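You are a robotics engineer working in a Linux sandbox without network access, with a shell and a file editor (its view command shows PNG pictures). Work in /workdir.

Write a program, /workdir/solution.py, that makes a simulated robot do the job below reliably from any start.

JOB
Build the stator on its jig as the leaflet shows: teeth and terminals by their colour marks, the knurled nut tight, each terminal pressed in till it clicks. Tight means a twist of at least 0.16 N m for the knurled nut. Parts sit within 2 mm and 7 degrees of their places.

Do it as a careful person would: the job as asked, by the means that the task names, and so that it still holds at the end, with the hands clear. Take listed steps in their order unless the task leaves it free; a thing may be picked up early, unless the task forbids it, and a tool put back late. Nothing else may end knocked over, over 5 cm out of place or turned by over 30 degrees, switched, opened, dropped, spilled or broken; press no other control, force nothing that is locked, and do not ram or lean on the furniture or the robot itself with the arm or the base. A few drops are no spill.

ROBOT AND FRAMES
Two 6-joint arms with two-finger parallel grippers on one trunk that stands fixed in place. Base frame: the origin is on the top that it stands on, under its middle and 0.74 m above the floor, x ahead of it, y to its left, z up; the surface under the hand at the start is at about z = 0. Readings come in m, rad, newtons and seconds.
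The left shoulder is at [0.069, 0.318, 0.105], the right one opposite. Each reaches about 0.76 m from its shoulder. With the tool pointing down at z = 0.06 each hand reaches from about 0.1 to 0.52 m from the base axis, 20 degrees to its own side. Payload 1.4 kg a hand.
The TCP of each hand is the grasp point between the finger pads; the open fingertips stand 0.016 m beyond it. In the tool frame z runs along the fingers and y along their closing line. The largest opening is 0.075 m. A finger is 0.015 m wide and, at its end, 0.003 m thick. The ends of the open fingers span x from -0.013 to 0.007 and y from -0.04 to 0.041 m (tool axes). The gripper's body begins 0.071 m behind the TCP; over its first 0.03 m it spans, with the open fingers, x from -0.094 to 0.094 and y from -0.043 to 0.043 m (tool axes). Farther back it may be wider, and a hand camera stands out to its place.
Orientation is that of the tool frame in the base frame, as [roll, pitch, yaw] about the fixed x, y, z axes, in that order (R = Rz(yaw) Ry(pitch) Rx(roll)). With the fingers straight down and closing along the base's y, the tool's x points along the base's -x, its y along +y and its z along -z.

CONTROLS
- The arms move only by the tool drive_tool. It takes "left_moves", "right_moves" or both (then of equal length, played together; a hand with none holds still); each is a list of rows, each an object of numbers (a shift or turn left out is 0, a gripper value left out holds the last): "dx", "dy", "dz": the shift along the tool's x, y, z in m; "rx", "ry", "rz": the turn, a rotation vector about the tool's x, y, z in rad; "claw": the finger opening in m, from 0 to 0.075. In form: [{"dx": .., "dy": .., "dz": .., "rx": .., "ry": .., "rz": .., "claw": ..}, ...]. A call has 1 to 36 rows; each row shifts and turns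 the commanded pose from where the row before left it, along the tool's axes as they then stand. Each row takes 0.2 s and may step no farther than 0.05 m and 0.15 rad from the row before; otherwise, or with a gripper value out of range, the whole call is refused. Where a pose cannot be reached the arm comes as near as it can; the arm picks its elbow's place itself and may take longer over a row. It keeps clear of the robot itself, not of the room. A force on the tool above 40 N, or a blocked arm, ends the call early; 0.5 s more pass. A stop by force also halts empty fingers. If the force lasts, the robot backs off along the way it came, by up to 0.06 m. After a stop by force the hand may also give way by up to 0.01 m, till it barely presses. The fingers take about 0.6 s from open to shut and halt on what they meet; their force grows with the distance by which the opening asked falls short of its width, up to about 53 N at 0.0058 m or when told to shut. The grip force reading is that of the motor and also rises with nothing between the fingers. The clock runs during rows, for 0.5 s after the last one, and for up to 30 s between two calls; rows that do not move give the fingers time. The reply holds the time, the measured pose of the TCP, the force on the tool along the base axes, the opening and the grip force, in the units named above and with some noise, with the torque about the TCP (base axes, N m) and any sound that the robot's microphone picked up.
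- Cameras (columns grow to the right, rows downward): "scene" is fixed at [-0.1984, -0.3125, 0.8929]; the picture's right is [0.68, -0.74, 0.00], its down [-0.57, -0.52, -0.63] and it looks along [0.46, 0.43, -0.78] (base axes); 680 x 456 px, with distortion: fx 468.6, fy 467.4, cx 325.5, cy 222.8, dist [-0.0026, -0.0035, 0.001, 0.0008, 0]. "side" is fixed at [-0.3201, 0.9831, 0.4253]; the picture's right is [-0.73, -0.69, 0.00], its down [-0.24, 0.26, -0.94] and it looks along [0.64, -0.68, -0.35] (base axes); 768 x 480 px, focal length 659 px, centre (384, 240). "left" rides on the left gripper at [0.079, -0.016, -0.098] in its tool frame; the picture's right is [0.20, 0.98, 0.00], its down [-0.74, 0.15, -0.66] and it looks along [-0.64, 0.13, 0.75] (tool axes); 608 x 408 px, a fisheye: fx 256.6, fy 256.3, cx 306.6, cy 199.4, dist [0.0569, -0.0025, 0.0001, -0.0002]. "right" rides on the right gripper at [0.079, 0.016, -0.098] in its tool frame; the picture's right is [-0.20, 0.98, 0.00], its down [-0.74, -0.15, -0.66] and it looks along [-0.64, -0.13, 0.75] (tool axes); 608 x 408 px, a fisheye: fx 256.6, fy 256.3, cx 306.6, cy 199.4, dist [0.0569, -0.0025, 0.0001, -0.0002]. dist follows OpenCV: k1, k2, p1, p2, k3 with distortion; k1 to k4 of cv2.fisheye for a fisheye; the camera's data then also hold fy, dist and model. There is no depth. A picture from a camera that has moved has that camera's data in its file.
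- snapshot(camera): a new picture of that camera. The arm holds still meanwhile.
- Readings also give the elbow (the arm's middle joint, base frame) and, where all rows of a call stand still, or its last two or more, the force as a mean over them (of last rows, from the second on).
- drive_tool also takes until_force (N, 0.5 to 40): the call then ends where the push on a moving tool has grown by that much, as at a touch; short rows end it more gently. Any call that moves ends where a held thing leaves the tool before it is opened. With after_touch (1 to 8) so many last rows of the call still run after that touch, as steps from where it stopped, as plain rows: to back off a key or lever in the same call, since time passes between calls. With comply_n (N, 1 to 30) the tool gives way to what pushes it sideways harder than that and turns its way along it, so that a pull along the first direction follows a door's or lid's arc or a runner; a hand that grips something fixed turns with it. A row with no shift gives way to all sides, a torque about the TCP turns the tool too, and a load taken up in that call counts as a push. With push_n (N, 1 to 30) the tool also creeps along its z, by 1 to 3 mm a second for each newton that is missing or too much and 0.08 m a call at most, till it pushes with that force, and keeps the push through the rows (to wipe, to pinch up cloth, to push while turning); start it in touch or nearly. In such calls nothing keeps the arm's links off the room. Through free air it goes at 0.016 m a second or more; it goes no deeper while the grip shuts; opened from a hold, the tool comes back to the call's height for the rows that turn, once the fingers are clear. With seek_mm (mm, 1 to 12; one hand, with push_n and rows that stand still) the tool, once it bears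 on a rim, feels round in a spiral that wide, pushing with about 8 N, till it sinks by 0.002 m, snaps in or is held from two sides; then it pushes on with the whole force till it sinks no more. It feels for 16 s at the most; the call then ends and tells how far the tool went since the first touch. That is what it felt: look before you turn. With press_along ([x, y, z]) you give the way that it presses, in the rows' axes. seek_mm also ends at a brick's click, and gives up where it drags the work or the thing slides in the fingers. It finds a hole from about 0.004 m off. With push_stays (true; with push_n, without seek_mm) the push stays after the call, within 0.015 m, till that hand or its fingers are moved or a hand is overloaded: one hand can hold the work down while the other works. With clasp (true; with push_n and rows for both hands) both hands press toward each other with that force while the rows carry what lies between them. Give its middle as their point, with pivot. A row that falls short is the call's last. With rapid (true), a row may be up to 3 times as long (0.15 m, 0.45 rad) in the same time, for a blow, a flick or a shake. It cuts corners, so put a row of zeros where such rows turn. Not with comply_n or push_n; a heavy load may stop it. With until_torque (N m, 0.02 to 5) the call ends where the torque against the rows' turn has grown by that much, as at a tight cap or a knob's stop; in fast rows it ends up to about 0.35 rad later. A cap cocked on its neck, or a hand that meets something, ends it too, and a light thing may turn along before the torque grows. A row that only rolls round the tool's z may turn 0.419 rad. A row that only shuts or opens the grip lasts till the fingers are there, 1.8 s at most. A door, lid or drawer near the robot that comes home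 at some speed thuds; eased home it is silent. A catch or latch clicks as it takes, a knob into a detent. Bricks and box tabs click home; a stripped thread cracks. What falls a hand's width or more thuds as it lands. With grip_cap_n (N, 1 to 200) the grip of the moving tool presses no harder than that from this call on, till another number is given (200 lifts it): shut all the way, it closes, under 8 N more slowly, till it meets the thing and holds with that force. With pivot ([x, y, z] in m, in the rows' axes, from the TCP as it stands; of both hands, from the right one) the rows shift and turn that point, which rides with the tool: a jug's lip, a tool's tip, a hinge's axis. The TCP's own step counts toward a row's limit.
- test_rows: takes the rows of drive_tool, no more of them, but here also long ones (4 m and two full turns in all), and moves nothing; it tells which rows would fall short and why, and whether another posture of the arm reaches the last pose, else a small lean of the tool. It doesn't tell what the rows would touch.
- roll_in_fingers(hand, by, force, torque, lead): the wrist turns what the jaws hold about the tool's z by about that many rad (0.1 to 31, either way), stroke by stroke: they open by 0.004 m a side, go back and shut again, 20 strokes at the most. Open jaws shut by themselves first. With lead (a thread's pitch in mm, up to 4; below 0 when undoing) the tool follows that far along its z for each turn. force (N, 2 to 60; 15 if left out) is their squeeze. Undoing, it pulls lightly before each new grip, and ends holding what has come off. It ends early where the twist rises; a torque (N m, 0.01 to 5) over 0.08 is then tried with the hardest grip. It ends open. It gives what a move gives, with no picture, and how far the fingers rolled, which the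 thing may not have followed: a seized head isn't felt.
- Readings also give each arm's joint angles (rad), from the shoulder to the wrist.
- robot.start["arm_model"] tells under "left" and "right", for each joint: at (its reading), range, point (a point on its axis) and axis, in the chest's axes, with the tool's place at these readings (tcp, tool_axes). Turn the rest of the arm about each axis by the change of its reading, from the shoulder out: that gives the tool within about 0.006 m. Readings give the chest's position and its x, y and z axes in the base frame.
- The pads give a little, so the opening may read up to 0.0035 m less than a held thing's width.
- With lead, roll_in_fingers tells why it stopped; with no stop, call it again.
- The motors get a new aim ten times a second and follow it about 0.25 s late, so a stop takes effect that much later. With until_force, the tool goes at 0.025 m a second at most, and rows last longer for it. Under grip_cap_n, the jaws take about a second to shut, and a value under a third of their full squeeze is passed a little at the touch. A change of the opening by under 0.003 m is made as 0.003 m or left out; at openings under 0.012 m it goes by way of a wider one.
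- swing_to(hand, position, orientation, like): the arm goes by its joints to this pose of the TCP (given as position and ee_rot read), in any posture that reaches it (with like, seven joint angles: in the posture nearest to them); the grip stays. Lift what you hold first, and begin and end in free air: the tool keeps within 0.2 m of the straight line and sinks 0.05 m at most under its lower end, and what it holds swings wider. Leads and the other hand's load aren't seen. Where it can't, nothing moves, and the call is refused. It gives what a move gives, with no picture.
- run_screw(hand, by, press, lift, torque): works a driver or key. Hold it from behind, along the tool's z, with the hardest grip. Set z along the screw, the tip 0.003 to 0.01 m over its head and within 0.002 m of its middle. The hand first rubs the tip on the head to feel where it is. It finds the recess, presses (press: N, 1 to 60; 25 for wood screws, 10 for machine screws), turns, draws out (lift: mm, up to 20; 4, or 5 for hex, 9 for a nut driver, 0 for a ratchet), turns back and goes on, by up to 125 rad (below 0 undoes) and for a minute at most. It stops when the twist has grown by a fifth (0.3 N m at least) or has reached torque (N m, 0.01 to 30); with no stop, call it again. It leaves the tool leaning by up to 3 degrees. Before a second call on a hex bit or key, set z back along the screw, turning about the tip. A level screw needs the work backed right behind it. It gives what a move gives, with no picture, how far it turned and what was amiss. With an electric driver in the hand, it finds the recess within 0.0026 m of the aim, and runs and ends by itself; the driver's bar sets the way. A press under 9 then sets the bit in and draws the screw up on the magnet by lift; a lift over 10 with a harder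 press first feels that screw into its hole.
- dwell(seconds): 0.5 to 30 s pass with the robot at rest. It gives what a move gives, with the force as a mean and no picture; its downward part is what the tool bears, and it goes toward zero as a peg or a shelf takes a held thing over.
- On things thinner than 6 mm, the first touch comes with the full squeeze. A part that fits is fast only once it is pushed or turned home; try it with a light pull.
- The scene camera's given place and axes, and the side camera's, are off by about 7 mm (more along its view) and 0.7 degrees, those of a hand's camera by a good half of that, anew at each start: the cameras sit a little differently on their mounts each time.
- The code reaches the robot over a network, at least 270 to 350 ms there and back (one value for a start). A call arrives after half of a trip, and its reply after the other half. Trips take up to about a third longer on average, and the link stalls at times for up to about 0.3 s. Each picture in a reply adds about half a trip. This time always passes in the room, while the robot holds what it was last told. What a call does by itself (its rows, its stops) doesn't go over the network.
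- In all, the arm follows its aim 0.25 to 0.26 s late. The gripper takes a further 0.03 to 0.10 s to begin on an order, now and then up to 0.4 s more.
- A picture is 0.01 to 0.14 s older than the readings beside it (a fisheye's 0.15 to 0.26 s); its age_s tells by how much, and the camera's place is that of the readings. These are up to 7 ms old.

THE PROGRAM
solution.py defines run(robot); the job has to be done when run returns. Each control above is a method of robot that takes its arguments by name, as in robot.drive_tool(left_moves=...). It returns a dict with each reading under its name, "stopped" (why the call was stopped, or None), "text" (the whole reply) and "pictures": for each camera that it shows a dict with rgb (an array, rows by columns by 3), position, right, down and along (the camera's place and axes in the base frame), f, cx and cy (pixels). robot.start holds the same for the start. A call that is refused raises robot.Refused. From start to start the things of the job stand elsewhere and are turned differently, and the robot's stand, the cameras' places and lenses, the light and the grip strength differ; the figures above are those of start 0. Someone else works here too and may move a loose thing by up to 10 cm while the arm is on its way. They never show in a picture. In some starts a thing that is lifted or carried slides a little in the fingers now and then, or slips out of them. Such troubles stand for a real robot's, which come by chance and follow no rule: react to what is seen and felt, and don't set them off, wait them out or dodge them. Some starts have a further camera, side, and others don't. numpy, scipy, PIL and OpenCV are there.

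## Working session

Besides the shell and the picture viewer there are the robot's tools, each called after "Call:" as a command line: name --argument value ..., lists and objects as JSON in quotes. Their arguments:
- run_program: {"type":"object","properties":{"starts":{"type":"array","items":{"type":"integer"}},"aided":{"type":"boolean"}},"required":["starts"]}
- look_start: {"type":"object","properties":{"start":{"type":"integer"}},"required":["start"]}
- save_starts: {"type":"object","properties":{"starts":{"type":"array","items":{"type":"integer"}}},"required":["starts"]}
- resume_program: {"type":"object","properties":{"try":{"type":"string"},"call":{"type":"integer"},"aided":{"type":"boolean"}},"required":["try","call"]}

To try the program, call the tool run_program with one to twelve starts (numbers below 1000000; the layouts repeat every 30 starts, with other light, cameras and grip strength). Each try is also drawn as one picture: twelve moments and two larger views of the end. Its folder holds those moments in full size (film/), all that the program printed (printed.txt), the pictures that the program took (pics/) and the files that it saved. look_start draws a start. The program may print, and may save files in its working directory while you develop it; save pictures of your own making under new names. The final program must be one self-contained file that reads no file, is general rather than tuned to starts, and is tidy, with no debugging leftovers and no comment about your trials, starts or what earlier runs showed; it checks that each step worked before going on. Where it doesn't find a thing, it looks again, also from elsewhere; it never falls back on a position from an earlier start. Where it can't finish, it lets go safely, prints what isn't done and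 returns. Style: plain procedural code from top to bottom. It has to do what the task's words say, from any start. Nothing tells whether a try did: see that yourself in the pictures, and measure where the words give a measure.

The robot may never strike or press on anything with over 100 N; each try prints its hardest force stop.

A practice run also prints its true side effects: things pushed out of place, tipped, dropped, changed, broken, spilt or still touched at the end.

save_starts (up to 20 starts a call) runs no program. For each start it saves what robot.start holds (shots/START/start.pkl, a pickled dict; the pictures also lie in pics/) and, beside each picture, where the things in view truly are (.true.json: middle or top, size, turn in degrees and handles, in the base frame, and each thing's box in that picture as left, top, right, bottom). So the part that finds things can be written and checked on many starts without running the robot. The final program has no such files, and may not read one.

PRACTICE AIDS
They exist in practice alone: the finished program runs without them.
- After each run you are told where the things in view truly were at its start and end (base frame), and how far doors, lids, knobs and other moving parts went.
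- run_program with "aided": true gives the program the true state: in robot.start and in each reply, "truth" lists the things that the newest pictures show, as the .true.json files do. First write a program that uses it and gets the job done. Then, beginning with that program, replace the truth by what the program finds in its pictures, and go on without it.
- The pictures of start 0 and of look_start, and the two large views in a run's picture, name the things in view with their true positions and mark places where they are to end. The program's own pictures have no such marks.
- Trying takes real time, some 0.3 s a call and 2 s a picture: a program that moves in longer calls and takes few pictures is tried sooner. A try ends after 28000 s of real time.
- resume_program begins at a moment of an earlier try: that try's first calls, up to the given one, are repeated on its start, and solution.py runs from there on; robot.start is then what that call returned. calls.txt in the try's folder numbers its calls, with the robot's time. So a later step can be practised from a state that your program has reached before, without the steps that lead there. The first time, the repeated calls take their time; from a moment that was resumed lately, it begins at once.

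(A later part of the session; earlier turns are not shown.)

```bash
cd /workdir && cat src/f_motion.py src/h_planning.py
```

```text
# ---------------------------------------------------------------- keeping clear

THINGS = []       # the parts of the job
FIXTURES = []     # what else stands on the table
ARM = {hand: dict(opening=0.075, holds=None, grip=None, sag=np.zeros(6), way=np.zeros(6)) for hand in SIDE}
FINGER = shape(fingers(0.0, [TIP])[:1], 4 * MM), shape(fingers(0.0, [ROOT])[:1], 9 * MM)
FINGER_BALLS = np.concatenate([np.c_[points, np.full(len(points), radius)] for part, radius in zip(FINGER, (0, 2 * MM))
                               for points in (part['edges'][:, 0], part['skin'], part['corners'][0])])
PALM_BALLS = np.r_[grid([-0.078, -0.045, -0.012], [-0.028, 0, 0.028], [-0.076], [0.023]),
                   [[-0.044, 0, -0.12, 0.036], [0.035, 0, -0.125, 0.02], [0.083, 0.012, -0.103, 0.026], [0.083, -0.012, -0.103, 0.026]]]


def body(solids, pose):
    return dict(model=shape(solids, 10 * MM), pose=pose)


def hand_balls(opening, rough=False):
    finger = FINGER_BALLS[::6] + [0, 0, 0, 3 * MM] if rough else FINGER_BALLS
    finger = finger + [0, opening / 2, 0, 0]
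    return np.r_[finger, finger * [1, -1, 1, 1], PALM_BALLS]


def true_links(hand, q):
    return [foot_error(hand, ERROR[hand]) @ frame for frame in links(hand, q + ERROR[hand][:6])]


def link_balls(frames):
    """Balls along the upper arm (the first five), the forearm and the wrist."""
    shoulder, elbow, pitch, wrist, _ = frames
    points = [apply(shoulder, grid([0], [0], np.linspace(0, 0.264, 5))), apply(elbow, grid(np.linspace(0.06, 0.2, 3), [0], [0.05])),
              apply(pitch, grid([0], [0], [0, -0.04])), apply(wrist, np.zeros((1, 3)))]
    return np.concatenate(points, -2), np.r_[[0.04] * 8, 0.048, 0.048, 0.045]


def gap_to(bodies, points, radii=0.0, enough=0.03):
    """For each set of balls (sets x balls x 3), its least distance from the bodies."""
    radii = np.broadcast_to(radii, points.shape[:2])
    gap = np.full(points.shape[:2], enough)
    low, high = (points - radii[..., None]).min((0, 1)) - enough, (points + radii[..., None]).max((0, 1)) + enough
    for other in bodies:
        corners = apply(other['pose'], np.concatenate(other['model']['corners']))
        if (corners.min(0) > high).any() or (corners.max(0) < low).any():
            continue
        near = np.maximum(corners.min(0) - points, points - corners.max(0)).max(-1) < np.minimum(gap + radii, radii + enough)
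        planes = other['model']['planes']
        depth = apply(inv(other['pose']), points[near]) @ planes[..., :3].reshape(-1, 3).T + planes[..., 3].ravel()
        gap[near] = np.minimum(gap[near], depth.reshape(-1, *planes.shape[:2]).max(2).min(1) - radii[near])
    return gap.min(1)


def surroundings(*without):
    held = [arm['holds'] for arm in ARM.values()]
    return FIXTURES + [t for t in THINGS if t['pose'] is not None and not any(t is other for other in (*held, *without))]


def clearance(hand, q, opening, bodies, load=None, rough=False, floor=0.0):
    """For each posture, how near the arm, the hand and its load come to the bodies, the table and the arm itself."""
    frames, balls = true_links(hand, q), hand_balls(opening, rough)
    arm, arm_radii = link_balls(frames)
    if load is not None:
        balls = np.r_[np.c_[load, np.zeros(len(load))], balls]
    points, radii = np.concatenate([apply(frames[-1], balls[:, :3]), arm[:, 5:]], 1), np.r_[balls[:, 3], arm_radii[5:]]
    palm = slice(-len(PALM_BALLS) - 6, -6)
    own = norm(points[:, palm, None] - arm[:, None, :5], axis=-1) - radii[palm, None] - arm_radii[:5]
    return np.min([gap_to(bodies, points, radii), (points[..., 2] - radii).min(1) - floor, own.min((1, 2))], axis=0)


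def other_hand(hand):
    return 'left' if hand == 'right' else 'right'


def gap_between_arms(hand, q):
    sets = []
    for name, joints in ((hand, q), (other_hand(hand), ARM[other_hand(hand)]['aim'][None])):
        frames = true_links(name, joints)
        arm, radii = link_balls(frames)
        tool = apply(frames[-1], np.array([[-0.04, 0, -0.07], [0.08, 0, -0.1], [0, 0, 0.01]]))
        sets.append((np.concatenate([arm, tool], 1), np.r_[radii, 0.08, 0.03, 0.06]))
    (mine, my_radii), (theirs, their_radii) = sets
    return (norm(mine[:, :, None] - theirs[0], axis=-1) - my_radii[:, None] - their_radii).min((1, 2))


def load_points(hand):
    thing = ARM[hand]['holds']
    return None if thing is None else apply(ARM[hand]['grip'], thing['model']['outer'])


# ---------------------------------------------------------------- moving

ROW_KEYS = ('dx', 'dy', 'dz', 'rx', 'ry', 'rz')
OVER_TEETH, OVER_ALL = 0.072, 0.13
CRUISE = dict(height=OVER_ALL)    # the hands travel above things that may have been moved or not seen yet
FRICTION = 0.0043             # the angle by which a moving joint trails its aim


class Mishap(Exception):
    """A step went otherwise than planned and has to be planned anew."""


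def read_joints(reply, hand):
    T = shift(*reply[hand + '_position'])
    T[:3, :3] = Rotation.from_euler('xyz', reply[hand + '_ee_rot']).as_matrix()
    return inverse(hand, T)


def note(reply, hand, guided=False):
    """Take in a reply. After a stop, or a move that the robot guided itself, its command is only roughly known."""
    arm = ARM[hand]
    arm.update(joints=read_joints(reply, hand), width=reply[hand + '_grip_width'], reply=reply)
    if guided or reply.get('stopped') or 'out of reach' in reply.get('text', ''):
        arm.update(aim=arm['joints'], sent=arm['joints'], adrift=True)
    if arm['holds'] and arm['opening'] == 0 and arm['width'] < 3 * MM:
        thing, arm['holds'] = arm['holds'], None
        thing.update(pose=None, near=here(hand)[:3, 3])
        raise Mishap(f"the {thing['name']} has slipped out of the fingers")
    return reply


def here(hand):
    return tool_pose(hand, ARM[hand]['joints'])


def send(robot, hand, rows, **options):
    for first in range(0, len(rows), 36):
        reply = note(robot.drive_tool(**{hand + '_moves': rows[first:first + 36]}, **options), hand)
        if reply['stopped']:
            break
    return reply


def drive(robot, hand, postures, opening=None, touching=False, **options):
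    """Drive through these postures, one a row, making up for the joints' sag and friction. In free air the sag is measured anew."""
    arm, aims = ARM[hand], [ARM[hand]['sent']]
    steps = np.diff(np.r_[[arm['joints']], postures], axis=0)
    for posture, step in zip(postures, np.r_[steps[:1] * (np.abs(steps[:1]) > 0.0012), steps[1:]]):
        arm['way'] = np.clip(arm['way'] + step / 0.0008, -1, 1)
        aims.append(np.clip(posture - arm['sag'] + FRICTION * arm['way'], LOW + 0.002, HIGH - 0.002))
    poses = forward(hand, np.array(aims))
    rows = [dict(zip(ROW_KEYS, map(float, step))) for step in untwist(inv(poses[:-1]) @ poses[1:])] + [dict(dx=0.0)]
    if opening is not None:
        rows[0]['claw'] = arm['opening'] = float(opening)
    arm.update(aim=postures[-1], sent=aims[-1])
    reply = send(robot, hand, rows, **options)
    SPY.servo.append((hand, touching, arm['holds'] and arm['holds']['kind'], arm['aim'], arm['sent'], arm['joints'], arm['way'], arm['sag'], steps[-3:], np.abs(steps).sum(0)))
    if not touching:
        arm['sag'] = arm['sag'] + (arm['joints'] - arm['aim']) * (1.0 if np.abs(steps).sum() > 0.3 else 0.6)
    return reply


def anchor(robot, hand):
    """Give the robot's command a known pose again."""
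    arm = ARM[hand]
    aim = np.clip(arm['joints'] - arm['sag'], LOW + 0.01, HIGH - 0.01)
    T = forward(hand, aim)
    try:
        note(robot.swing_to(hand=hand, position=T[:3, 3].tolist(), orientation=Rotation.from_matrix(T[:3, :3]).as_euler('xyz').tolist(),
                            like=[float(q) for q in arm['reply'][hand + '_joint angles']]), hand)
        arm.update(aim=arm['joints'], sent=aim, adrift=False)
    except robot.Refused:
        pass


def timed(hand, path, speed):
    """Postures along a fine path, a row's time apart, setting off and arriving gently."""
    poses = forward(hand, path)
    steps = untwist(inv(poses[:-1]) @ poses[1:])
    rows = np.maximum(norm(steps[:, :3], axis=1) / (0.2 * speed), norm(steps[:, 3:], axis=1) / min(0.14, 1.2 * speed))
    rows = np.r_[0, np.cumsum(rows + 1e-9)]
    count = int(np.ceil(rows[-1] + 1.2))
    pace = np.minimum(np.minimum(np.arange(count) + 1, count - np.arange(count) - 0.3) / 2, 1)
    while pace.sum() < rows[-1]:
        pace = np.insert(pace, len(pace) // 2, 1)
    return np.stack([np.interp(np.cumsum(pace) / pace.sum() * rows[-1], rows, q) for q in path.T], 1)


def through(corners, step=0.05):
    """A fine path through these postures, straight in the joints."""
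    legs = [np.linspace(a, b, 2 + int(np.abs((b - a) * [1, 1, 1, 0.7, 0.7, 0.4]).max() / step))[1:] for a, b in zip(corners, corners[1:])]
    return np.concatenate([corners[:1]] + legs)


def perches(hand, q):
    """A posture and ever higher ones above it, drawn in and leaning out as far as need be."""
    T, found = forward(hand, q), [q]
    outward = rz(-SIDE[hand] * q[0])
    radius = (inv(foot(hand) @ outward) @ T)[0, 3]
    for rise, pull in ((0.025, 0.0), (0.05, 0.1), (0.08, 0.3), (0.11, 0.6), (0.15, 1.0)):
        place = shift(*T[:3, 3]) @ outward @ shift((0.27 - radius) * pull, 0, rise)
        options = inverse(hand, place @ ry(-np.arange(0, 1.2, 0.06)) @ inv(shift(*T[:3, 3]) @ outward) @ T)
        found += list(options[slack(options) > 0.03][:1])
    return found


def route(hand, goal, opening):
    """The shortest way to a posture that keeps clear of everything, else the widest one."""
    start, bodies, load = ARM[hand]['aim'], surroundings(), load_points(hand)
    ups, downs = perches(hand, start), perches(hand, goal)
    underside = hand_balls(opening, True)[:, :3] if load is None else np.r_[hand_balls(opening, True)[:, :3], load]
    best = (-np.inf, None)
    for i, j in sorted(grid(range(len(ups)), range(len(downs))).tolist(), key=lambda pair: sum(pair) + 0.3 * max(pair)):
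        path = through(np.array([start, ups[i], downs[j], goal]))
        tools = tool_pose(hand, path)
        from_ends, heights = tools[:, None, :3, 3] - tools[[0, -1], :3, 3], apply(tools, underside)[..., 2].min(1)
        margin = 0.2 * (heights + 5 * MM - np.minimum(CRUISE['height'], (heights[[0, -1]] + 0.6 * norm(from_ends[..., :2], axis=2)).min(1))).min()
        if margin > best[0]:
            gaps = np.minimum(clearance(hand, path, opening, bodies, load, True, -0.005), gap_between_arms(hand, path))
            margin = min(margin, (gaps - np.minimum(0.02, (gaps[[0, -1]] + 0.15 * norm(from_ends, axis=2)).min(1) - 2 * MM)).min())
            best = max(best, (margin, path), key=lambda way: way[0])
        if best[0] >= 0:
            break
    return best[1], best[0]


def travel(robot, hand, goal, opening=None, speed=0.22):
    """Go to a posture through free air. False if the arm doesn't get there."""
    for _ in range(3):
        if ARM[hand]['adrift']:
            anchor(robot, hand)
        path, _ = route(hand, goal, max(ARM[hand]['opening'], opening or 0))
        reply = drive(robot, hand, timed(hand, path, speed), opening)
        dbg('   travel', hand, round(_ * 1e3, 1), mm(inv(forward(hand, goal)) @ forward(hand, ARM[hand]['joints'])), (ARM[hand]['sag'] * 1e3).round())
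        if norm((forward(hand, ARM[hand]['joints']) - forward(hand, goal))[:3, 3]) < 0.012 and not reply['stopped']:
            return True
    return False


def glide(robot, hand, *poses, speed=0.08, **options):
    """Move the tool in short straight lines through these true poses."""
    corners = np.array([ARM[hand]['aim']] + [joints_for(hand, T) for T in poses])
    corners = corners[np.isfinite(corners).all(1)]
    path = [corners[:1]]
    for a, b in zip(forward(hand, corners), forward(hand, corners[1:])):
        path.append(inverse(hand, a @ twist(np.outer(untwist(inv(a) @ b), np.linspace(0.1, 1, 10)))))
    path = np.concatenate(path)
    path = np.clip(path[np.isfinite(path).all(1)], LOW + 0.002, HIGH - 0.002)
    return drive(robot, hand, timed(hand, path, speed) if len(path) > 1 else path, **options)


def home_in(robot, hand, pose, within=0.7 * MM, tries=3, speed=0.05, point=(0.0, 0.0, 0.01)):
    """Move to a pose and correct till a point in the tool frame has come to rest near enough to its place."""
    for _ in range(tries):
        glide(robot, hand, pose, speed=speed)
        miss = apply(here(hand), np.array(point)) - apply(pose, np.array(point))
        dbg('   home', (miss * 1e3).round(1))
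        if norm(miss * [1, 1, 0.6]) < within:
            break
    return norm(miss)


def set_opening(robot, hand, opening):
    ARM[hand]['opening'] = opening
    return send(robot, hand, [dict(claw=float(opening)), dict(dx=0.0)])


def look(robot, hand):
    picture = robot.snapshot(camera=hand)['pictures'][hand]
    view = make_view(hand, picture, ARM[hand]['width'])
    ARM[hand]['joints'] = view['joints']
    return view


def posture(hand, heading, radius, height, lean):
    """The tool at a heading (outward is positive) and distance from the arm's foot, leaning out."""
    return inverse(hand, foot(hand) @ rz(heading * SIDE[hand]) @ shift(radius, 0, height) @ ry(-lean) @ DOWN)


def park(robot, hand):
    goal = posture(hand, 0.9, 0.24, 0.2, 0.3)
    if np.abs(goal - ARM[hand]['aim']).max() > 0.05:
        travel(robot, hand, goal)


# ---------------------------------------------------------------- grips, and which hand takes a thing where

HOVER = 0.025
ELBOW_ROOM = 0.012    # how much wider than a thing the fingers open to take it
TOOTH_FACES = [(0, 0, 0.0127, 0.01, 0.0255), (np.pi, 0, 0.0087, 0.012, 0.0146),    # turn, offset, top, depth and width of a hold on each side
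               (np.pi / 2, 0.002, 0.0127, 0.017, 0.0214), (-np.pi / 2, 0.002, 0.0127, 0.017, 0.0214)]
PAD = np.array([(x, 0, 15.7 - up) for up in range(30) for x in np.arange(6.7, -4.2 - 0.92 * up, -0.9)]) * MM


def pinch(places, degrees, depth, width, cost=0.0, best=15, final=True):
    """Grips that reach depth down from the top of each place and close along its y, tilted about that line."""
    tilts = np.radians(degrees)
    turned = DOWN @ ry(-tilts)
    pads = apply(turned, PAD)
    lowest = pads[..., 2].min(1)
    aside = np.average(pads[..., 0], 1, pads[..., 2] < lowest[:, None] + depth)
    tools = compose(places, shift(-aside, 0, -depth - lowest) @ turned)
    costs = np.resize(cost + 0.4 * (tilts - np.radians(best)) ** 2, len(tools))
    return [dict(tool=tool, width=width, cost=c, final=final) for tool, c in zip(tools, costs)]


def list_grips(kind):
    """The ways to hold a kind of thing; only the final ones will do to build it in."""
    tilts, both = np.arange(-20, 55, 10), rz(around(2))
    if kind == 'tooth':
        head = shift(z=0.0605)
        return (pinch(head @ rz(np.pi / 2) @ both, np.arange(-5, 40, 10), 0.0095, 0.0129)
                + pinch(head @ rz(np.pi / 2) @ both, [-50, -40, -30, -20, 45, 55, 65], 0.0105, 0.0129, final=False)
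                + pinch(head @ both, np.arange(-55, 70, 10), 0.0105, 0.0143, 0.1, final=False)
                + [grip for up, x, top, depth, width in TOOTH_FACES
                   for grip in pinch(shift(x, 0, 0.036) @ rz(up) @ ry(np.pi / 2) @ shift(z=top) @ both, np.arange(-50, 55, 10), depth, width, 0.15, final=False)])
    if kind == 'sleeve':
        return (pinch(both @ shift(0.074, 0, 0.03), tilts, 0.02, 0.014) + pinch(both @ shift(0.074, 0, 0.03) @ rz(np.pi), tilts, 0.02, 0.014)
                + pinch(compose(rz(around(12)) @ shift(0, 0.0558, 0.03), both), tilts, 0.02, 0.0063, 0.1, final=False))
    if kind == 'mandrel':
        return pinch(shift(z=0.0645) @ rz(around(12)), tilts, 0.011, 0.0228)
    if kind == 'board':
        return pinch(shift(z=0.0153) @ rz(around(24)), tilts, 0.0105, 0.0362)
    if kind == 'nut':
        return pinch(shift(z=0.0204) @ rz(around(12)), [0], 0.013, 0.0292, best=0) + pinch(shift(z=0.0204) @ rz(around(12)), tilts, 0.013, 0.0292, final=False)
    belly = shift(-0.006, 0, 0.0175) @ ry(-np.pi / 2)
    return (pinch(belly @ rz(np.pi), np.arange(40, 62, 5), 0.0105, 0.012, best=50) + pinch(belly, np.arange(-40, -28, 5), 0.0105, 0.012, best=-40)
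            + pinch(belly @ both, np.arange(-10, 35, 10), 0.0105, 0.012, final=False))


def usable_grips(thing):
    """The grips at which the hand touches the thing with its pads alone, as arrays."""
    model = thing['model']
    if 'grips' not in model:
        grips = [g for g in list_grips(thing['kind']) for balls in [np.r_[hand_balls(g['width'] + 3 * MM), hand_balls(g['width'] + ELBOW_ROOM + 3 * MM)]]
                 if gap_to([dict(model=model, pose=inv(g['tool']))], balls[None, :, :3], balls[:, 3])[0] > 0]
        model['grips'] = {key: np.array([g[key] for g in grips]) for key in grips[0]}
    return model['grips']


def ease(q):
    """How far a posture is from the joints' limits and from the stretched arm."""
    return np.minimum(slack(q), np.nan_to_num(q[..., 2] - 0.42, nan=-1.0))


def free_spots(thing, count=45):
    """Poses, spread over the table, in which a thing could be set down for a while."""
    cells = grid(np.arange(0.13, 0.47, 0.015), JIG['pose'][1, 3] + np.arange(-0.5, 0.5, 0.015), [0.005])
    radius = norm(thing['model']['hull'][:, :2], axis=1).max() + (0.04 if thing['kind'] in ('tooth', 'terminal') else 0.015)
    room = gap_to(surroundings(thing), cells[:, None], enough=radius + 0.02) - radius
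    cells, room = cells[room > min(0, room.max() - 0.01)], room[room > min(0, room.max() - 0.01)]
    chosen = [room.argmax()]
    while len(chosen) < min(count, len(cells)):
        chosen.append((norm(cells[:, None] - cells[chosen], axis=2).min(1) + room).argmax())
    rests = [lying(0, 0.006, anchor=0.017) if thing['kind'] == 'terminal' else np.eye(4)]
    if thing['kind'] == 'tooth' and not is_upright(thing['pose']):
        rests.append(max((lying(*side) for side in TOOTH_SIDES), key=lambda rest: rest[2, :3] @ thing['pose'][2, :3]))
    return compose(shift(*cells[chosen, :2].T), compose(rz(around(12)), np.array(rests)))


def reach_costs(hand, ways, grips):
    """The cost of each grip at each place (poses on the way there, the place itself last), and the postures."""
    q = joints_for(hand, ways[:, :, None] @ grips['tool'])
    room = ease(q).min(1)
    return np.where(room > 0.03, grips['cost'] / 2 + 0.4 * np.clip(1 - room / 0.2, 0, 1) ** 2, np.inf), q


def crowding(hand, q, widths, bodies, least):
    """The cost of coming near to other things with the hand in these postures (steps x grips x joints)."""
    gaps = np.zeros(len(widths))
    for width in set(widths):
        these = widths == width
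        gaps[these] = clearance(hand, q[:, these].reshape(-1, 6), width, bodies, floor=-0.01).reshape(len(q), -1).min(0)
    return np.where(gaps > least, 0.6 * np.clip(1 - (gaps - least) / 0.008, 0, 1) ** 2, np.inf)


def plan(things, goals, lead_in, hands=tuple(SIDE)):
    """The first carry on the cheapest way to bring one of these like things to one of the goals, by way of the table if need be."""
    grips, hover = usable_grips(things[0]), shift(z=np.array([HOVER, HOVER / 2, 0]))
    for stops in (np.zeros((0, 4, 4)), None):
        stops = free_spots(min(things, key=lambda t: t['pose'][2, 2])) if stops is None else stops
        rests = np.r_[[t['pose'] for t in things], stops]
        ways = np.r_[hover @ rests[:, None], [[goal @ lead_in, hover[0] @ goal, goal] for goal in goals]]
        places, ends = ways[:, -1, :3, 3], np.arange(len(ways)) >= len(rests)
        costs, postures = map(np.array, zip(*[reach_costs(hand, ways, grips) for hand in SIDE]))
        costs[:, ends] += np.where(grips['final'], 0, np.inf) + np.array([0 if hand in hands else np.inf for hand in SIDE])[:, None, None]
        costs += np.array([0.5 * norm(places - foot(hand)[:3, 3], axis=1) for hand in SIDE])[..., None]
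        for i, thing in enumerate(things):
            costs[:, i] += 0.7 * thing['failures']
            for h, g in thing['shunned']:
                costs[h, i, g] += 1.5
        checked = set()
        while (steps := cheapest_chain(costs, ends, len(things))):
            thing, fresh = things[steps[0][1]], {(h, node) for h, a, b, _ in steps for node in (a, b)} - checked
            if not fresh:
                h, _, node, g = steps[0]
                if len(steps) == 1 and steps_cost(costs, steps) > 2.2 and not len(stops):
                    break
                return dict(thing=thing, hand=list(SIDE)[h], grip=(h, g), tool=grips['tool'][g], width=grips['width'][g], room=ELBOW_ROOM,
                            target=ways[node, -1], goal=node - len(rests) if ends[node] else None)
            for h, node in fresh:
                usable = np.isfinite(costs[h, node])
                costs[h, node, usable] += crowding(list(SIDE)[h], postures[h, node][:, usable], grips['width'][usable] + ELBOW_ROOM * (not ends[node]),
                                                   surroundings(thing), -0.5 * MM if ends[node] else 1.5 * MM)
            checked |= fresh
    return None


def steps_cost(costs, steps):
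    return sum(costs[h, a, g] + costs[h, b, g] for h, a, b, g in steps)


def cheapest_chain(costs, ends, starts):
    """Carries (hand, from, to, grip) from one of the first places to an end; costs are by hand, place and grip."""
    to_go = np.where(ends, 0.0, np.inf)
    for _ in range(4):
        onward = (costs + to_go[:, None])[:, starts:]
        total = 1 + costs + onward.min(1, keepdims=True)
        to_go = np.where(ends, 0.0, total.min((0, 2)))
    node, steps = to_go[:starts].argmin(), []
    while np.isfinite(to_go[node]) and not ends[node] and len(steps) < 5:
        h, g = np.unravel_index(total[:, node].argmin(), total[:, node].shape)
        steps.append((h, node, starts + onward[h, :, g].argmin(), g))
        node = steps[-1][2]
    return steps
```

```bash
cd /workdir && cat src/i_handling.py src/j_building.py dev/e10.py dev/spy.py dev/main.py dev/showlog.py sl.py
```

```text
# ---------------------------------------------------------------- taking and putting down

def lose(thing):
    thing.update(pose=None, near=middle(thing), fitted=False)


def search(robot, views=()):
    """Look again for the things whose places aren't known: first from nearby, then all over the table."""
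    lost = [t for t in THINGS if t['pose'] is None]
    spots = [t['near'] for t in lost if t['near'] is not None]
    centre, views = (spots[0] if spots else JIG['pose'][:3, 3]), list(views)
    stations = [(hand, posture(hand, heading + np.random.uniform(-0.15, 0.15), *place)) for hand in SIDE for heading, *place in SWEEP]
    stations.sort(key=lambda s: norm(apply(forward(*s) @ mount(s[0]), np.array([0, 0, 0.25])) - centre))
    CRUISE['height'] = OVER_ALL
    for group, patch in ((stations[:4], (centre[:2], (0.17, 0.17))), (stations[4:], (JIG['pose'][:2, 3], TABLE))):
        for hand, goal in sorted(group, key=lambda s: (s[0], s[1][0])):
            park(robot, other_hand(hand))
            travel(robot, hand, goal, 0.075)
            views.append(look(robot, hand))
        find_things(views, *patch)
        dbg('search', [(t['name'], t['pose'] is not None and middle(t).round(3), round(t['merit'], 2)) for t in lost])
        if all(t['pose'] is not None for t in lost if t['near'] is not None) and spots:
            break
    for thing in lost:
        thing['near'] = None
    CRUISE['height'] = OVER_TEETH


def inspect(robot, hand, thing, unsure=0.005):
    """Look at a resting thing from close by and bring its pose up to date."""
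    view, before = look(robot, hand), thing['pose']
    view['free'] = view['open']
    support, share = settle(thing, [view], unsure, True)
    dbg('inspect', thing['name'], support, share, mm(inv(before) @ thing['pose']))
    if support < 0.2 or share < 0.5:
        lose(thing)
        raise Mishap(f"the {thing['name']} isn't where it was seen")


def built_in(*without):
    return [(t['model'], t['pose']) for t in THINGS if t['fitted'] and not any(t is other for other in without)]


def regard_load(hand, view, unsure=1.0):
    """Measure how the thing lies in the fingers. False if it doesn't look as it should."""
    arm = ARM[hand]
    model, pose = arm['holds']['model'], view['tool'] @ arm['grip']
    spread, pads = np.array([0.0015, 0.0006, 0.0015, 0.012, 0.05, 0.015]), view['tool'] @ shift(z=0.011)
    fits = [fit(model, pose, [view], spread * size, pads, built_in()) for size in (unsure, 3.0)]
    shares = agreement(model, np.array([pose for pose, _ in fits]), [view])[0]
    best = np.argmax([support + 0.4 * share + bonus for (_, support), share, bonus in zip(fits, shares, (0.05, 0))])
    dbg('load', best, np.round([f[1] for f in fits], 2), shares.round(2), mm(inv(pose) @ fits[best][0]))
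    arm['grip'] = inv(view['tool']) @ fits[best][0]
    return fits[best][1] > 0.15


def held(hand):
    return here(hand) @ ARM[hand]['grip']


def carry(robot, hand, *poses, **options):
    """Move the held thing through these poses."""
    return glide(robot, hand, *[pose @ inv(ARM[hand]['grip']) for pose in poses], **options)


def pick(robot, step):
    """Take a thing as planned and lift it."""
    hand, thing, arm = step['hand'], step['thing'], ARM[step['hand']]
    opening, planned = step['width'] + step['room'], thing['pose']
    park(robot, other_hand(hand))
    travel(robot, hand, joints_for(hand, shift(z=HOVER) @ planned @ step['tool']), opening)
    inspect(robot, hand, thing)
    if norm(apply(thing['pose'], thing['model']['hull']) - apply(planned, thing['model']['hull']), axis=1).max() > 0.012:
        raise Mishap(f"the {thing['name']} lies otherwise than it seemed")
    grasp = thing['pose'] @ step['tool']
    home_in(robot, hand, shift(z=0.6 * HOVER) @ grasp, 2 * MM)
    home_in(robot, hand, grasp, 1.0 * MM)
    inspect(robot, hand, thing, 0.002)
    off = untwist(inv(here(hand)) @ thing['pose'] @ step['tool'])
    dbg('grip off', mm(twist(off)))
    set_opening(robot, hand, 0.0)
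    dbg('shut', arm['width'], arm['reply'][hand + '_grip_force'])
    if abs(arm['width'] + 1 * MM - step['width']) > 3.5 * MM:
        set_opening(robot, hand, opening)
        glide(robot, hand, shift(z=HOVER) @ grasp)
        thing['shunned'].append(step['grip'])
        raise Mishap(f"the fingers missed the {thing['name']}")
    arm.update(holds=thing, grip=twist(off * [1, 0, 1, 0, 1, 0]) @ inv(step['tool']))
    glide(robot, hand, shift(z=HOVER) @ grasp, speed=0.06)
    regard_load(hand, look(robot, hand))


def let_go(robot, hand, widen=0.009):
    """Take the load off the arm, open the fingers and rise from the thing."""
    arm = ARM[hand]
    glide(robot, hand, here(hand), speed=0.03, touching=True)
    arm['holds']['pose'], arm['holds'] = held(hand), None
    set_opening(robot, hand, arm['width'] + 1 * MM + widen)
    glide(robot, hand, shift(z=HOVER) @ here(hand), speed=0.06)


def put_down(robot, hand, target):
    """Lower the held thing till the table bears it, and let go."""
    arm, thing = ARM[hand], ARM[hand]['holds']
    travel(robot, hand, joints_for(hand, shift(z=HOVER) @ target @ inv(arm['grip'])))
    regard_load(hand, look(robot, hand))
    carry(robot, hand, shift(z=0.006) @ target, speed=0.05)
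    for depth in (0.003, 0.006, 0.009):
        carry(robot, hand, shift(z=-depth) @ target, speed=0.025, touching=True)
        dbg('down', mm(shift(*-target[:3, 3]) @ held(hand) @ inv(shift(*-target[:3, 3]) @ target)))
        if (held(hand) - target)[2, 3] + depth > 2 * MM:
            break
    let_go(robot, hand)
    thing['pose'] = shift(*(thing['pose'] - target)[:3, 3]) @ target
    inspect(robot, hand, thing)
# ---------------------------------------------------------------- building in

def locate(hand, view, goal, guide=None):
    """A goal as this picture shows it, going by a part that is built in, or else by the jig's marks."""
    model, pose = (guide['model'], guide['pose']) if guide else (MARK_SPOTS, JIG['pose'])
    others = built_in(guide) + ([(ARM[hand]['holds']['model'], view['tool'] @ ARM[hand]['grip'])] if ARM[hand]['holds'] else [])
    seen, support = fit(model, pose, [view], [0.002, 0.002, 0.0015, 0.006, 0.006, 0.008], goal, others)
    dbg('locate', guide and guide['name'], support, mm(inv(goal) @ seen @ inv(pose) @ goal))
    return seen @ inv(pose) @ goal if support > 0.15 else goal


def work_in(robot, hand, goal, rim, lean, aside):
    """Bring the held thing down to its goal: leaning, so that one edge dips in first, then sideways, and then upright.
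    rim: the height at which it meets its counterpart. aside: where it begins. Gives how high it stays above the goal."""
    def height():
        return (inv(goal) @ held(hand))[2, 3]

    grip, lean = ARM[hand]['grip'], twist([0, 0, 0, -lean[1], lean[0], 0])
    home_in(robot, hand, goal @ shift(*aside, rim + 0.005) @ lean @ inv(grip), speed=0.03, point=grip[:3, 3])
    for along in (0.0, 0.004, 0.008):
        carry(robot, hand, goal @ shift(*aside - along * unit(aside), rim - 0.0035) @ lean, speed=0.015, touching=True)
        dbg('   rim', mm(inv(goal @ shift(z=rim)) @ held(hand)), ARM[hand]['reply'][hand + '_ft_force'])
        if height() < rim - 0.0018:
            break
    else:
        return rim
    for z in np.linspace(rim, -0.0035, 2 + int(rim / 0.012))[1:]:
        carry(robot, hand, goal @ shift(z=z), speed=0.02, touching=True)
        dbg('   at', round(z * 1e3, 1), mm(inv(goal) @ held(hand)), ARM[hand]['reply'][hand + '_ft_force'])
        if height() > max(z + 0.006, 0.003):
            break
    return height()


def fit_tooth(robot, hand, goal):
    beside = [(inv(goal) @ pose)[1, 3] for _, pose in built_in() if norm(pose[:3, 3] - goal[:3, 3]) < 0.025]
    for attempt in range(6):
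        view = look(robot, hand)
        if not regard_load(hand, view, 0.5) and not attempt:
            return False
        seen = locate(hand, view, goal)
        if not attempt:
            carry(robot, hand, seen @ shift(0.02, 0, 0.015), seen @ shift(0.004, 0, 0.015), speed=0.04)
        toward = np.array([1.0, (-1 if sum(beside) > 0.01 else 1) * (-1) ** (attempt // 2) * (0.5 if len(beside) > 1 else 0.85)])
        if work_in(robot, hand, seen, 0.0086, 0.06 * toward, -toward * MM) < 2 * MM:
            return True
        carry(robot, hand, shift(z=0.005) @ held(hand), seen @ shift(0.002, 0, 0.015), speed=0.03)
    return False


def fit_round(robot, hand, goal, rim, lean, aside, guide=None):
    """Slide a round part into or over its counterpart; aside is below 0 for one that goes inside."""
    for attempt in range(6):
        view = look(robot, hand)
        regard_load(hand, view)
        seen = locate(hand, view, goal, guide)
        if not attempt:
            home_in(robot, hand, seen @ shift(z=rim + 0.018) @ inv(ARM[hand]['grip']), 2 * MM, point=ARM[hand]['grip'][:3, 3])
            view = look(robot, hand)
            regard_load(hand, view)
            seen = locate(hand, view, goal, guide)
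        toward = (rz(attempt * 2.4) @ inv(goal) @ foot(hand))[:2, 3]
        if work_in(robot, hand, seen, rim, -lean * unit(toward), -aside * unit(toward)) < 3.5 * MM:
            return True
        carry(robot, hand, shift(z=0.005) @ held(hand), seen @ shift(z=rim + 0.008), speed=0.03)
    return False


def part_named(name):
    return next(t for t in THINGS if t['name'] == name)


def fit_sleeve(robot, hand, goal):
    return fit_round(robot, hand, goal, 0.0396, 0.025, 1 * MM)


def fit_mandrel(robot, hand, goal):
    return fit_round(robot, hand, goal, 0.0396, 0.035, -1 * MM)


def fit_board(robot, hand, goal):
    return fit_round(robot, hand, goal, 0.013, 0.04, 0.5 * MM)


def bring(robot, name, goals, lead_in, build_in):
    """Bring one thing of this name to one of the goals and build it in; that goal is struck off. False if it can't be done."""
    for _ in range(14):
        try:
            if any(t['pose'] is None and t['near'] is not None for t in THINGS):
                search(robot)
            things = [t for t in THINGS if t['name'] == name and not t['fitted'] and t['pose'] is not None]
            if not things:
                search(robot)
                continue
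            step = plan(things, goals, lead_in)
            if step is None:
                dbg('NO PLAN', name)
                return False
            hand, thing = step['hand'], step['thing']
            dbg('PLAN', hand, name, middle(thing).round(3), 'up' if is_upright(thing['pose']) else 'lying', int(step['grip'][1]), step['goal'], step['target'][:3, 3].round(3))
            pick(robot, step)
            if step['goal'] is None:
                put_down(robot, hand, step['target'])
                continue
            travel(robot, hand, joints_for(hand, step['target'] @ lead_in @ inv(ARM[hand]['grip'])))
            if build_in(robot, hand, step['target']):
                let_go(robot, hand)
                thing.update(pose=goals.pop(step['goal']), fitted=True)
                checkpoint('fitted ' + name)
                return True
            dbg('FAILED')
            return False
        except Mishap as mishap:
            print(mishap)
            dbg('MISHAP', mishap)
    return False


def run_job(robot):
    for colour in (RED, YELLOW, BLUE):
        goals = [JIG['pose'] @ rz(angle) @ shift(0.039, 0, 0.0154) for angle in POCKET_ANGLES[MARK_COLOURS == colour]]
        goals = [g for g in goals if not any(t['fitted'] and norm(t['pose'] - g) < 0.01 for t in THINGS)]
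        while goals:
            if not bring(robot, COLOUR_NAMES[colour] + ' tooth', goals, shift(0.025, 0, 0.025), fit_tooth):
                return
    jig = JIG['pose']
    for name, goals, lead_in, build_in in (
            ('sleeve', jig @ rz(np.pi / 2 + around(2)) @ shift(z=0.024), shift(z=0.064), fit_sleeve),
            ('mandrel', jig @ rz(around(12)) @ shift(z=0.024), shift(z=0.064), fit_mandrel),
            ('board', [jig @ shift(z=0.0759)], shift(z=0.042), fit_board)):
        if not part_named(name)['fitted'] and not bring(robot, name, list(goals), lead_in, build_in):
            return
def fit_nut(robot,hand,goal):
    arm=ARM[hand]; F=hand+'_ft_force'; board=part_named('board')
    for k in range(2):
        v=look(robot,hand); regard_load(hand,v); locate(hand,v,goal); g=locate(hand,v,goal,board)
        if k==0: home_in(robot,hand,g@shift(z=0.021)@inv(arm['grip']),1*MM)
    home_in(robot,hand,g@shift(z=0.019)@inv(arm['grip']),0.6*MM)
    for z in (0.015,0.012,0.009,0.006,0.003):
        carry(robot,hand,g@shift(z=z),speed=0.015,touching=True); dbg('nut',z,mm(inv(g)@held(hand)),arm['reply'][F])
        if (inv(g)@held(hand))[2,3]>z+0.004: break
    look(robot,hand); checkpoint('nut on stud')
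    robot.loud=True
    for k in range(3):
        r=robot.roll_in_fingers(hand=hand,by=6.0 if k==0 else 25.0,force=20,torque=0.25,lead=1.25); dbg(r['text'])
        arm['opening']=0.04; note(r,hand,guided=True); dbg('rolled',mm(inv(g)@held(hand)),arm['joints'],arm['width']); v=look(robot,hand)
    return False
def run(robot):
    robot=Spy(robot)
    try:
        resumed()
        r=robot.test_rows(left_moves=[dict(dx=0.05),dict(dz=-0.3)]); dbg(r)
        bring(robot,'nut',list(JIG['pose']@rz(around(12))@shift(z=0.0912)),shift(z=0.027),fit_nut)
    except Exception:
        import traceback; dbg(traceback.format_exc())
    finally: save_log()
import pickle, time, os, json
np.set_printoptions(precision=4, suppress=True, linewidth=200)
_LOG=open('debug.txt','w',buffering=1)
def dbg(*a):
    print(f'[{SPY.n}]',*[round(float(x),3) if isinstance(x,(float,np.floating)) else x for x in a],file=_LOG)
def mm(T):
    v=untwist(T); return f"({' '.join(f'{x*1e3:.1f}' for x in v[:3])} | {' '.join(f'{x:.1f}' for x in np.degrees(v[3:]))})"
class Spy:
    def __init__(s,robot):
        global SPY; SPY=s
        s.r=robot; s.start=robot.start; s.Refused=robot.Refused; s.n=0; s.log=[]; s.servo=[]; s.last=robot.start; s.loud=False; s.truth=None
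    def __getattr__(s,name):
        def call(**k):
            r=getattr(s.r,name)(**k); s.n+=1
            if name=='snapshot':
                h=k['camera']; s.log.append(dict(h=h,pic=r['pictures'][h],truth=r.get('truth'),r=s.last,name='',n=s.n,state=state())); s.truth=r.get('truth')
            else:
                if 't' in r: s.last=r
                extra={a:b for a,b in r.items() if not a.startswith(('left_','right_','chest')) and 'joints allow' not in a and a not in ('t','text','pictures','truth') and b is not None}
                if extra or s.loud:
                    h=k.get('hand') or ('left' if 'left_moves' in k else 'right')
                    dbg('  call',name,h,{a:b for a,b in k.items() if 'moves' not in a},'t',r.get('t'),'F',r.get(h+'_ft_force'),'w',r.get(h+'_grip_width'),extra)
            return r
        return call
def state():
    return dict(n=SPY.n,t=SPY.last.get('t'),ERROR={h:e.copy() for h,e in ERROR.items()},WHITE=dict(WHITE),LENS=dict(LENS),jig=JIG['pose'],
        things=[{k:v for k,v in t.items() if k!='model'} for t in THINGS],leaflet=LEAFLET['pose'],
        arm={h:dict(a,reply=None,holds=None if a['holds'] is None else [t is a['holds'] for t in THINGS].index(True)) for h,a in ARM.items()})
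def restore(S):
    ERROR.update(S['ERROR']); WHITE.update(S['WHITE']); LENS.update(S['LENS']); JIG['pose']=S['jig']; LEAFLET['pose']=S['leaflet']
    if not THINGS: list_things()
    for t,u in zip(THINGS,S['things']): t.update(u)
    FIXTURES[:]=robot_fixtures()+[JIG,LEAFLET]; CRUISE['height']=OVER_TEETH
    for h,a in S['arm'].items(): ARM[h].update(a,holds=None if a['holds'] is None else THINGS[a['holds']])
def checkpoint(name):
    pickle.dump(state(),open(f'ck_{SPY.n}.pkl','wb')); dbg('== checkpoint',name,'t',SPY.last.get('t'))
def resumed():
    """state of the run that is being resumed, if any: the checkpoint whose arm postures match"""
    import glob
    if SPY.start.get('t',9)<1: return False
    r=SPY.r.dwell(seconds=0.5); best=(9,None,None)
    for f in sorted(glob.glob('/workdir/runs/*/ck_*.pkl')):
        S=pickle.load(open(f,'rb'))
        d=sum(np.abs(read_joints(r,h)-S['arm'][h]['joints']).sum() for h in SIDE)+0.01*abs(S.get('t',r['t']-5)-r['t'])
        if d<best[0]: best=(d,f,S)
    S=best[2]; restore(S); SPY.n=S['n']+1; SPY.last=r; dbg('resumed',best[:2])
    for h in SIDE:
        ARM[h].setdefault('sent',ARM[h]['aim']); ARM[h].setdefault('adrift',False); note(r,h)
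    return True
def save_log(): pickle.dump(SPY.log,open('log.pkl','wb')); pickle.dump(SPY.servo,open('servo.pkl','wb'))
def run(robot):
    robot=Spy(robot)
    try:
        if not resumed():
            survey(robot); checkpoint('survey')
            dbg('missing',[t['name'] for t in THINGS if t['pose'] is None])
        run_job(robot)
    except Exception:
        import traceback; dbg(traceback.format_exc())
    finally:
        dbg('END t',SPY.last.get('t')); save_log()
exec(open('/workdir/dev/lib.py').read())
exec(open('/workdir/dev/spy.py').read().replace("open('debug.txt','w',buffering=1)","sys.stdout"))
class SPY: n=0; last={}
def load_log(run):
    import glob
    run=glob.glob('/workdir/runs/'+run+'*')[0] if not run.startswith('/') else run
    return {e['n']:e for e in pickle.load(open(run+'/log.pkl','rb'))}
def view_of(e):
    restore(e['state']); h=e['h']; v=make_view(h,e['pic'],e['r'][h+'_grip_width']); ARM[h]['joints']=v['joints']; return v
def overlay(v,scale=1.0,items=None):
    im=cv2.resize(np.clip(v['image'][...,::-1],0,255).astype(np.uint8),None,fx=scale,fy=scale,interpolation=cv2.INTER_CUBIC)
    h=v['hand']
    if items is None:
        items=[(t['model'],v['tool']@ARM[h]['grip'] if t is ARM[h]['holds'] else t['pose']) for t in THINGS if t['pose'] is not None]
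    for model,pose in items:
        P=outline(model,(inv(pose)@v['camera'])[:3,3])[0]
        for p in pixels(v,apply(pose,P)):
            x,y=np.round((p+0.5)*scale-0.5).astype(int)
            if 0<=x<im.shape[1] and 0<=y<im.shape[0]: im[y,x]=(0,255,0)
    return im
def sheet(ims,cols,name='v/a.png'):
    while len(ims)%cols: ims.append(ims[0]*0)
    cv2.imwrite(name,np.vstack([np.hstack(ims[i:i+cols]) for i in range(0,len(ims),cols)]))
# sl.py run n n n [-c crop] [-p plain]
exec(open('/workdir/dev/showlog.py').read())
a=[x for x in sys.argv[1:] if not x.startswith('-')]; L=load_log(a[0]); ims=[]
for n in a[1:]:
    v=view_of(L[int(n)]); it=[] if '-p' in sys.argv else None
    im=overlay(v,2.0,it)[130:600,330:890] if '-c' in sys.argv else overlay(v,1.0,it)[:330]
    im=np.ascontiguousarray(im); cv2.putText(im,n,(5,15),0,0.5,(255,255,255)); ims.append(im)
sheet(ims,min(len(ims),2))
```

```bash
cd /workdir && ls runs runs/004_start0/pics runs/005_start2/pics runs/006_start0/pics runs/007_start0/pics v | head -150; cat runs/016_start0/debug.txt | cut -c1-400 | tail -40
```

```text
runs:
002_start1
004_start0
005_start2
006_start0
007_start0
008_start1
008_start3
008_start4
008_start6
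009_start0
009_start10
009_start12
009_start13
009_start14
009_start15
009_start16
009_start17
009_start19
009_start2
009_start7
009_start8
010_start0
010_start2
011_start0
012_start0
013_start0
013_start1
013_start2
013_start5
013_start9
014_start0
015_start2
016_start0

runs/004_start0/pics:
000_left.json
000_left.png
000_right.json
000_right.png
000_scene.json
000_scene.png
000_side.json
000_side.png
003_left.json
003_left.png
007_left.json
007_left.png
009_left.json
009_left.png
011_left.json
011_left.png
014_left.json
014_left.png
016_left.json
016_left.png
018_left.json
018_left.png
021_left.json
021_left.png
023_left.json
023_left.png

runs/005_start2/pics:
000_left.json
000_left.png
000_right.json
000_right.png
000_scene.json
000_scene.png
000_side.json
000_side.png
002_left.json
002_left.png
004_right.json
004_right.png
007_left.json
007_left.png
009_left.json
009_left.png
012_left.json
012_left.png
014_left.json
014_left.png
016_left.json
016_left.png
019_left.json
019_left.png
022_left.json
022_left.png
024_left.json
024_left.png
026_left.json
026_left.png
029_left.json
029_left.png
031_left.json
031_left.png
033_left.json
033_left.png
036_left.json
036_left.png
038_left.json
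038_left.png
041_left.json
041_left.png
043_left.json
043_left.png
046_left.json
046_left.png
048_left.json
048_left.png
051_left.json
051_left.png
053_left.json
053_left.png
056_left.json
056_left.png
058_left.json
058_left.png
060_left.json
060_left.png
063_left.json
063_left.png
065_left.json
065_left.png
068_left.json
068_left.png
070_left.json
070_left.png
073_left.json
073_left.png
077_right.json
077_right.png
079_right.json
079_right.png
081_right.json
081_right.png
084_right.json
084_right.png
086_right.json
086_right.png
089_right.json
089_right.png
091_right.json
091_right.png
094_right.json
094_right.png
096_right.json
096_right.png
right_ft_force: [-0.2, 0.2, -0.3]
right_mean force: [-0.08, -0.09, -0.04]
right_moment: [-0.03, 0.0, 0.01]
right_grip_width: 0.0237
right_grip_force: 0.1
right_joint angles: [-0.901, -0.195, 0.0, 1.684, 1.351, 1.578, 0.007]
right_elbow: [0.041, -0.275, 0.364]
chest position: [-0.0, -0.0001, 0.1051]
chest axes: [[1.0, 0.0, 0.0], [0.0, 1.0, 0.0], [0.0, 0.0, 1.0]]
fingers rolled: 0.017
strokes: 1
stopped: the grip shut on nothing
[447] rolled (-19.8 -11.4 -13.2 | -1.4 0.7 -178.1) [ 0.5169 -0.2189  2.098   1.3056  1.52   -2.0553] 0.0
[449]   call roll_in_fingers left {'hand': 'left', 'by': 25.0, 'force': 20, 'torque': 0.25, 'lead': 1.25} t 908.1 F [-1.0, -1.3, 0.6] w 0.0 {'stopped': 'the jaws are shut, and hold nothing', 'fingers rolled': 0.0, 'strokes': 0}
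[449] t: 908.1
left_position: [0.2701, 0.2156, 0.1029]
left_ee_rot: [-3.127, 0.065, 0.571]
left_ft_force: [-1.0, -1.3, 0.6]
left_mean force: [-0.44, -0.84, 0.23]
left_moment: [0.01, -0.01, -0.01]
left_grip_width: 0.0
left_grip_force: 40.8
left_joint angles: [0.517, -0.22, 0.0, 2.098, 1.306, 1.52, -2.056]
left_elbow: [0.0271, 0.3179, 0.363]
right_position: [0.2065, -0.4866, 0.2012]
right_ee_rot: [-3.136, 0.302, 2.234]
right_ft_force: [0.6, 0.5, -0.3]
right_mean force: [0.13, 0.0, -0.13]
right_moment: [0.02, 0.02, -0.01]
right_grip_width: 0.0237
right_grip_force: 0.1
right_joint angles: [-0.901, -0.195, 0.0, 1.684, 1.351, 1.578, 0.007]
right_elbow: [0.041, -0.275, 0.364]
chest position: [-0.0, -0.0001, 0.1051]
chest axes: [[1.0, 0.0, 0.0], [0.0, 1.0, 0.0], [0.0, 0.0, 1.0]]
fingers rolled: 0.0
strokes: 0
stopped: the jaws are shut, and hold nothing
[449] rolled (-19.8 -11.4 -13.2 | -1.4 0.7 -178.1) [ 0.5169 -0.2189  2.098   1.3056  1.52   -2.0553] 0.0
[450] FAILED
```

```bash
cd /workdir && ls -t v | head -80; ls runs/006_start0/pics runs/007_start0/pics | grep png | tr '\n' ' '
```

```text
a.png
b.png
h.png
board.png
mandrel.png
nut.png
sleeve.png
h1.png
h2.png
top4.png
top3.png
top2.png
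top1.png
top0.png
sc4.png
sc3.png
sc2.png
sc1.png
sc0.png
000_left.png 000_right.png 000_scene.png 000_side.png 008_right.png 009_left.png 011_right.png 012_left.png 015_right.png 016_left.png 019_right.png 020_left.png 021_left.png 022_left.png 027_right.png 032_right.png 037_right.png 042_right.png 047_right.png 052_right.png 057_right.png 062_right.png 067_right.png 074_left.png 079_left.png 084_left.png 089_left.png 000_left.png 000_right.png 000_scene.png 000_side.png 008_left.png 010_left.png 017_left.png 022_left.png 027_left.png 032_left.png 038_right.png 043_right.png 048_right.png 053_right.png 058_right.png 
```

View /workdir/start0/pics/000_scene.png

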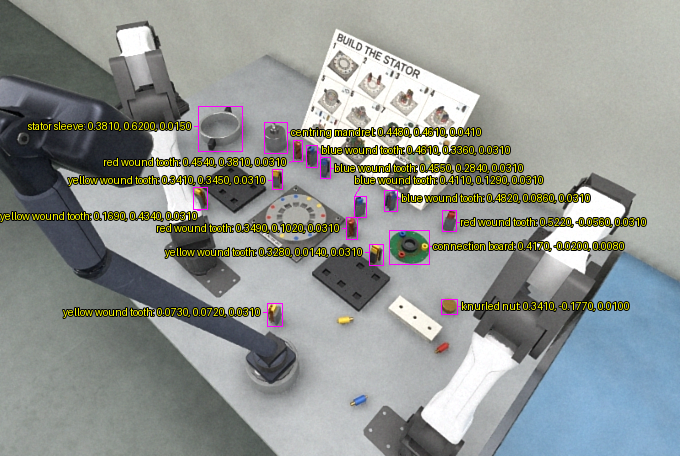

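```bash
cd /workdir && python3 - <<'E'
import cv2,glob,numpy as np
fs=sorted(glob.glob('runs/004_start0/pics/0[0-9][0-9]_left.png'))[1:]+sorted(glob.glob('runs/002_start1/pics/*_left.png'))[:0]
fs+=sorted(glob.glob('runs/006_start0/pics/*_left.png'))[1:]
ims=[]
for f in fs:
    im=cv2.resize(cv2.imread(f),None,fx=.4,fy=.4); cv2.putText(im,f[5:8]+f[-13:-4],(2,12),0,.4,(0,255,255)); ims.append(im)
while len(ims)%5: ims.append(ims[0]*0)
cv2.imwrite('v/a.png',np.vstack([np.hstack(ims[i:i+5]) for i in range(0,len(ims),5)]))
E
ls runs/002_start1 runs/002_start1/pics pics | head -40
```

```text
pics:

runs/002_start1:
pics

runs/002_start1/pics:
000_left.json
000_left.png
000_right.json
000_right.png
000_scene.json
000_scene.png
000_side.json
000_side.png
```

View /workdir/v/a.png

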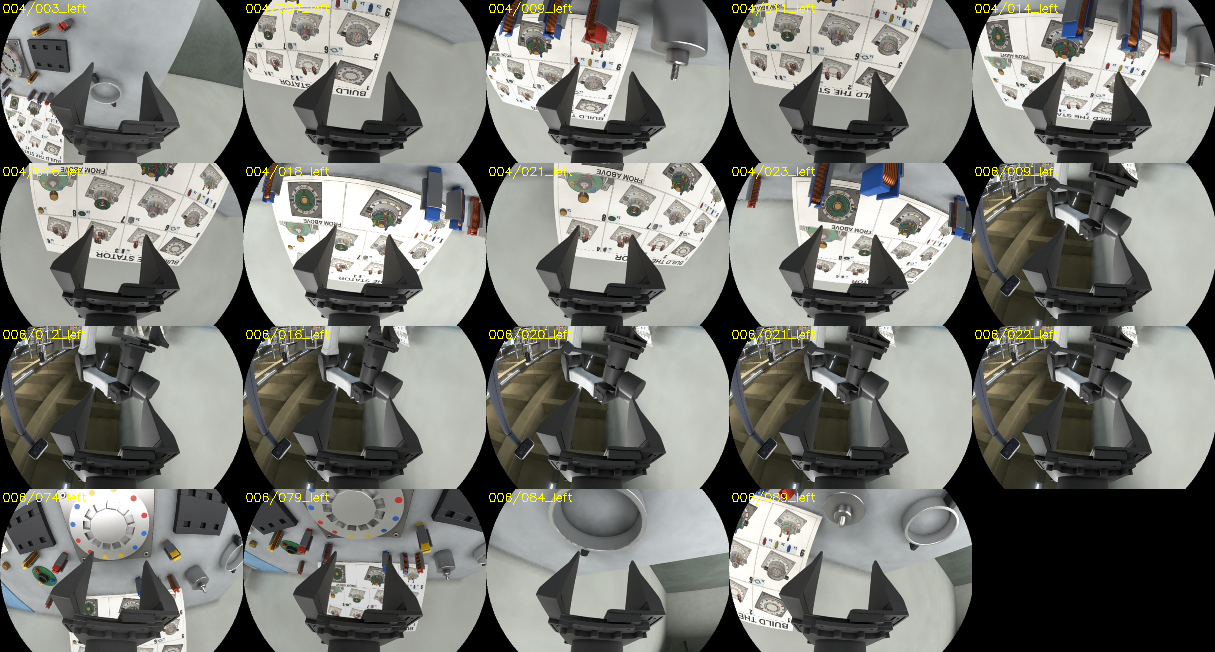

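```bash
cd /workdir && python3 - <<'E'
import cv2,glob,numpy as np
ims=[]
for n,(x0,x1) in (('016',(60,460)),('018',(60,460)),('021',(120,520)),('023',(130,530))):
    im=cv2.imread(f'runs/004_start0/pics/{n}_left.png')[0:250,x0:x1][::-1,::-1]
    ims.append(cv2.resize(im,None,fx=2,fy=2,interpolation=cv2.INTER_CUBIC))
cv2.imwrite('v/a.png',np.vstack([np.hstack(ims[i:i+2]) for i in range(0,len(ims),2)]))
E
```

```text
(no output)
```

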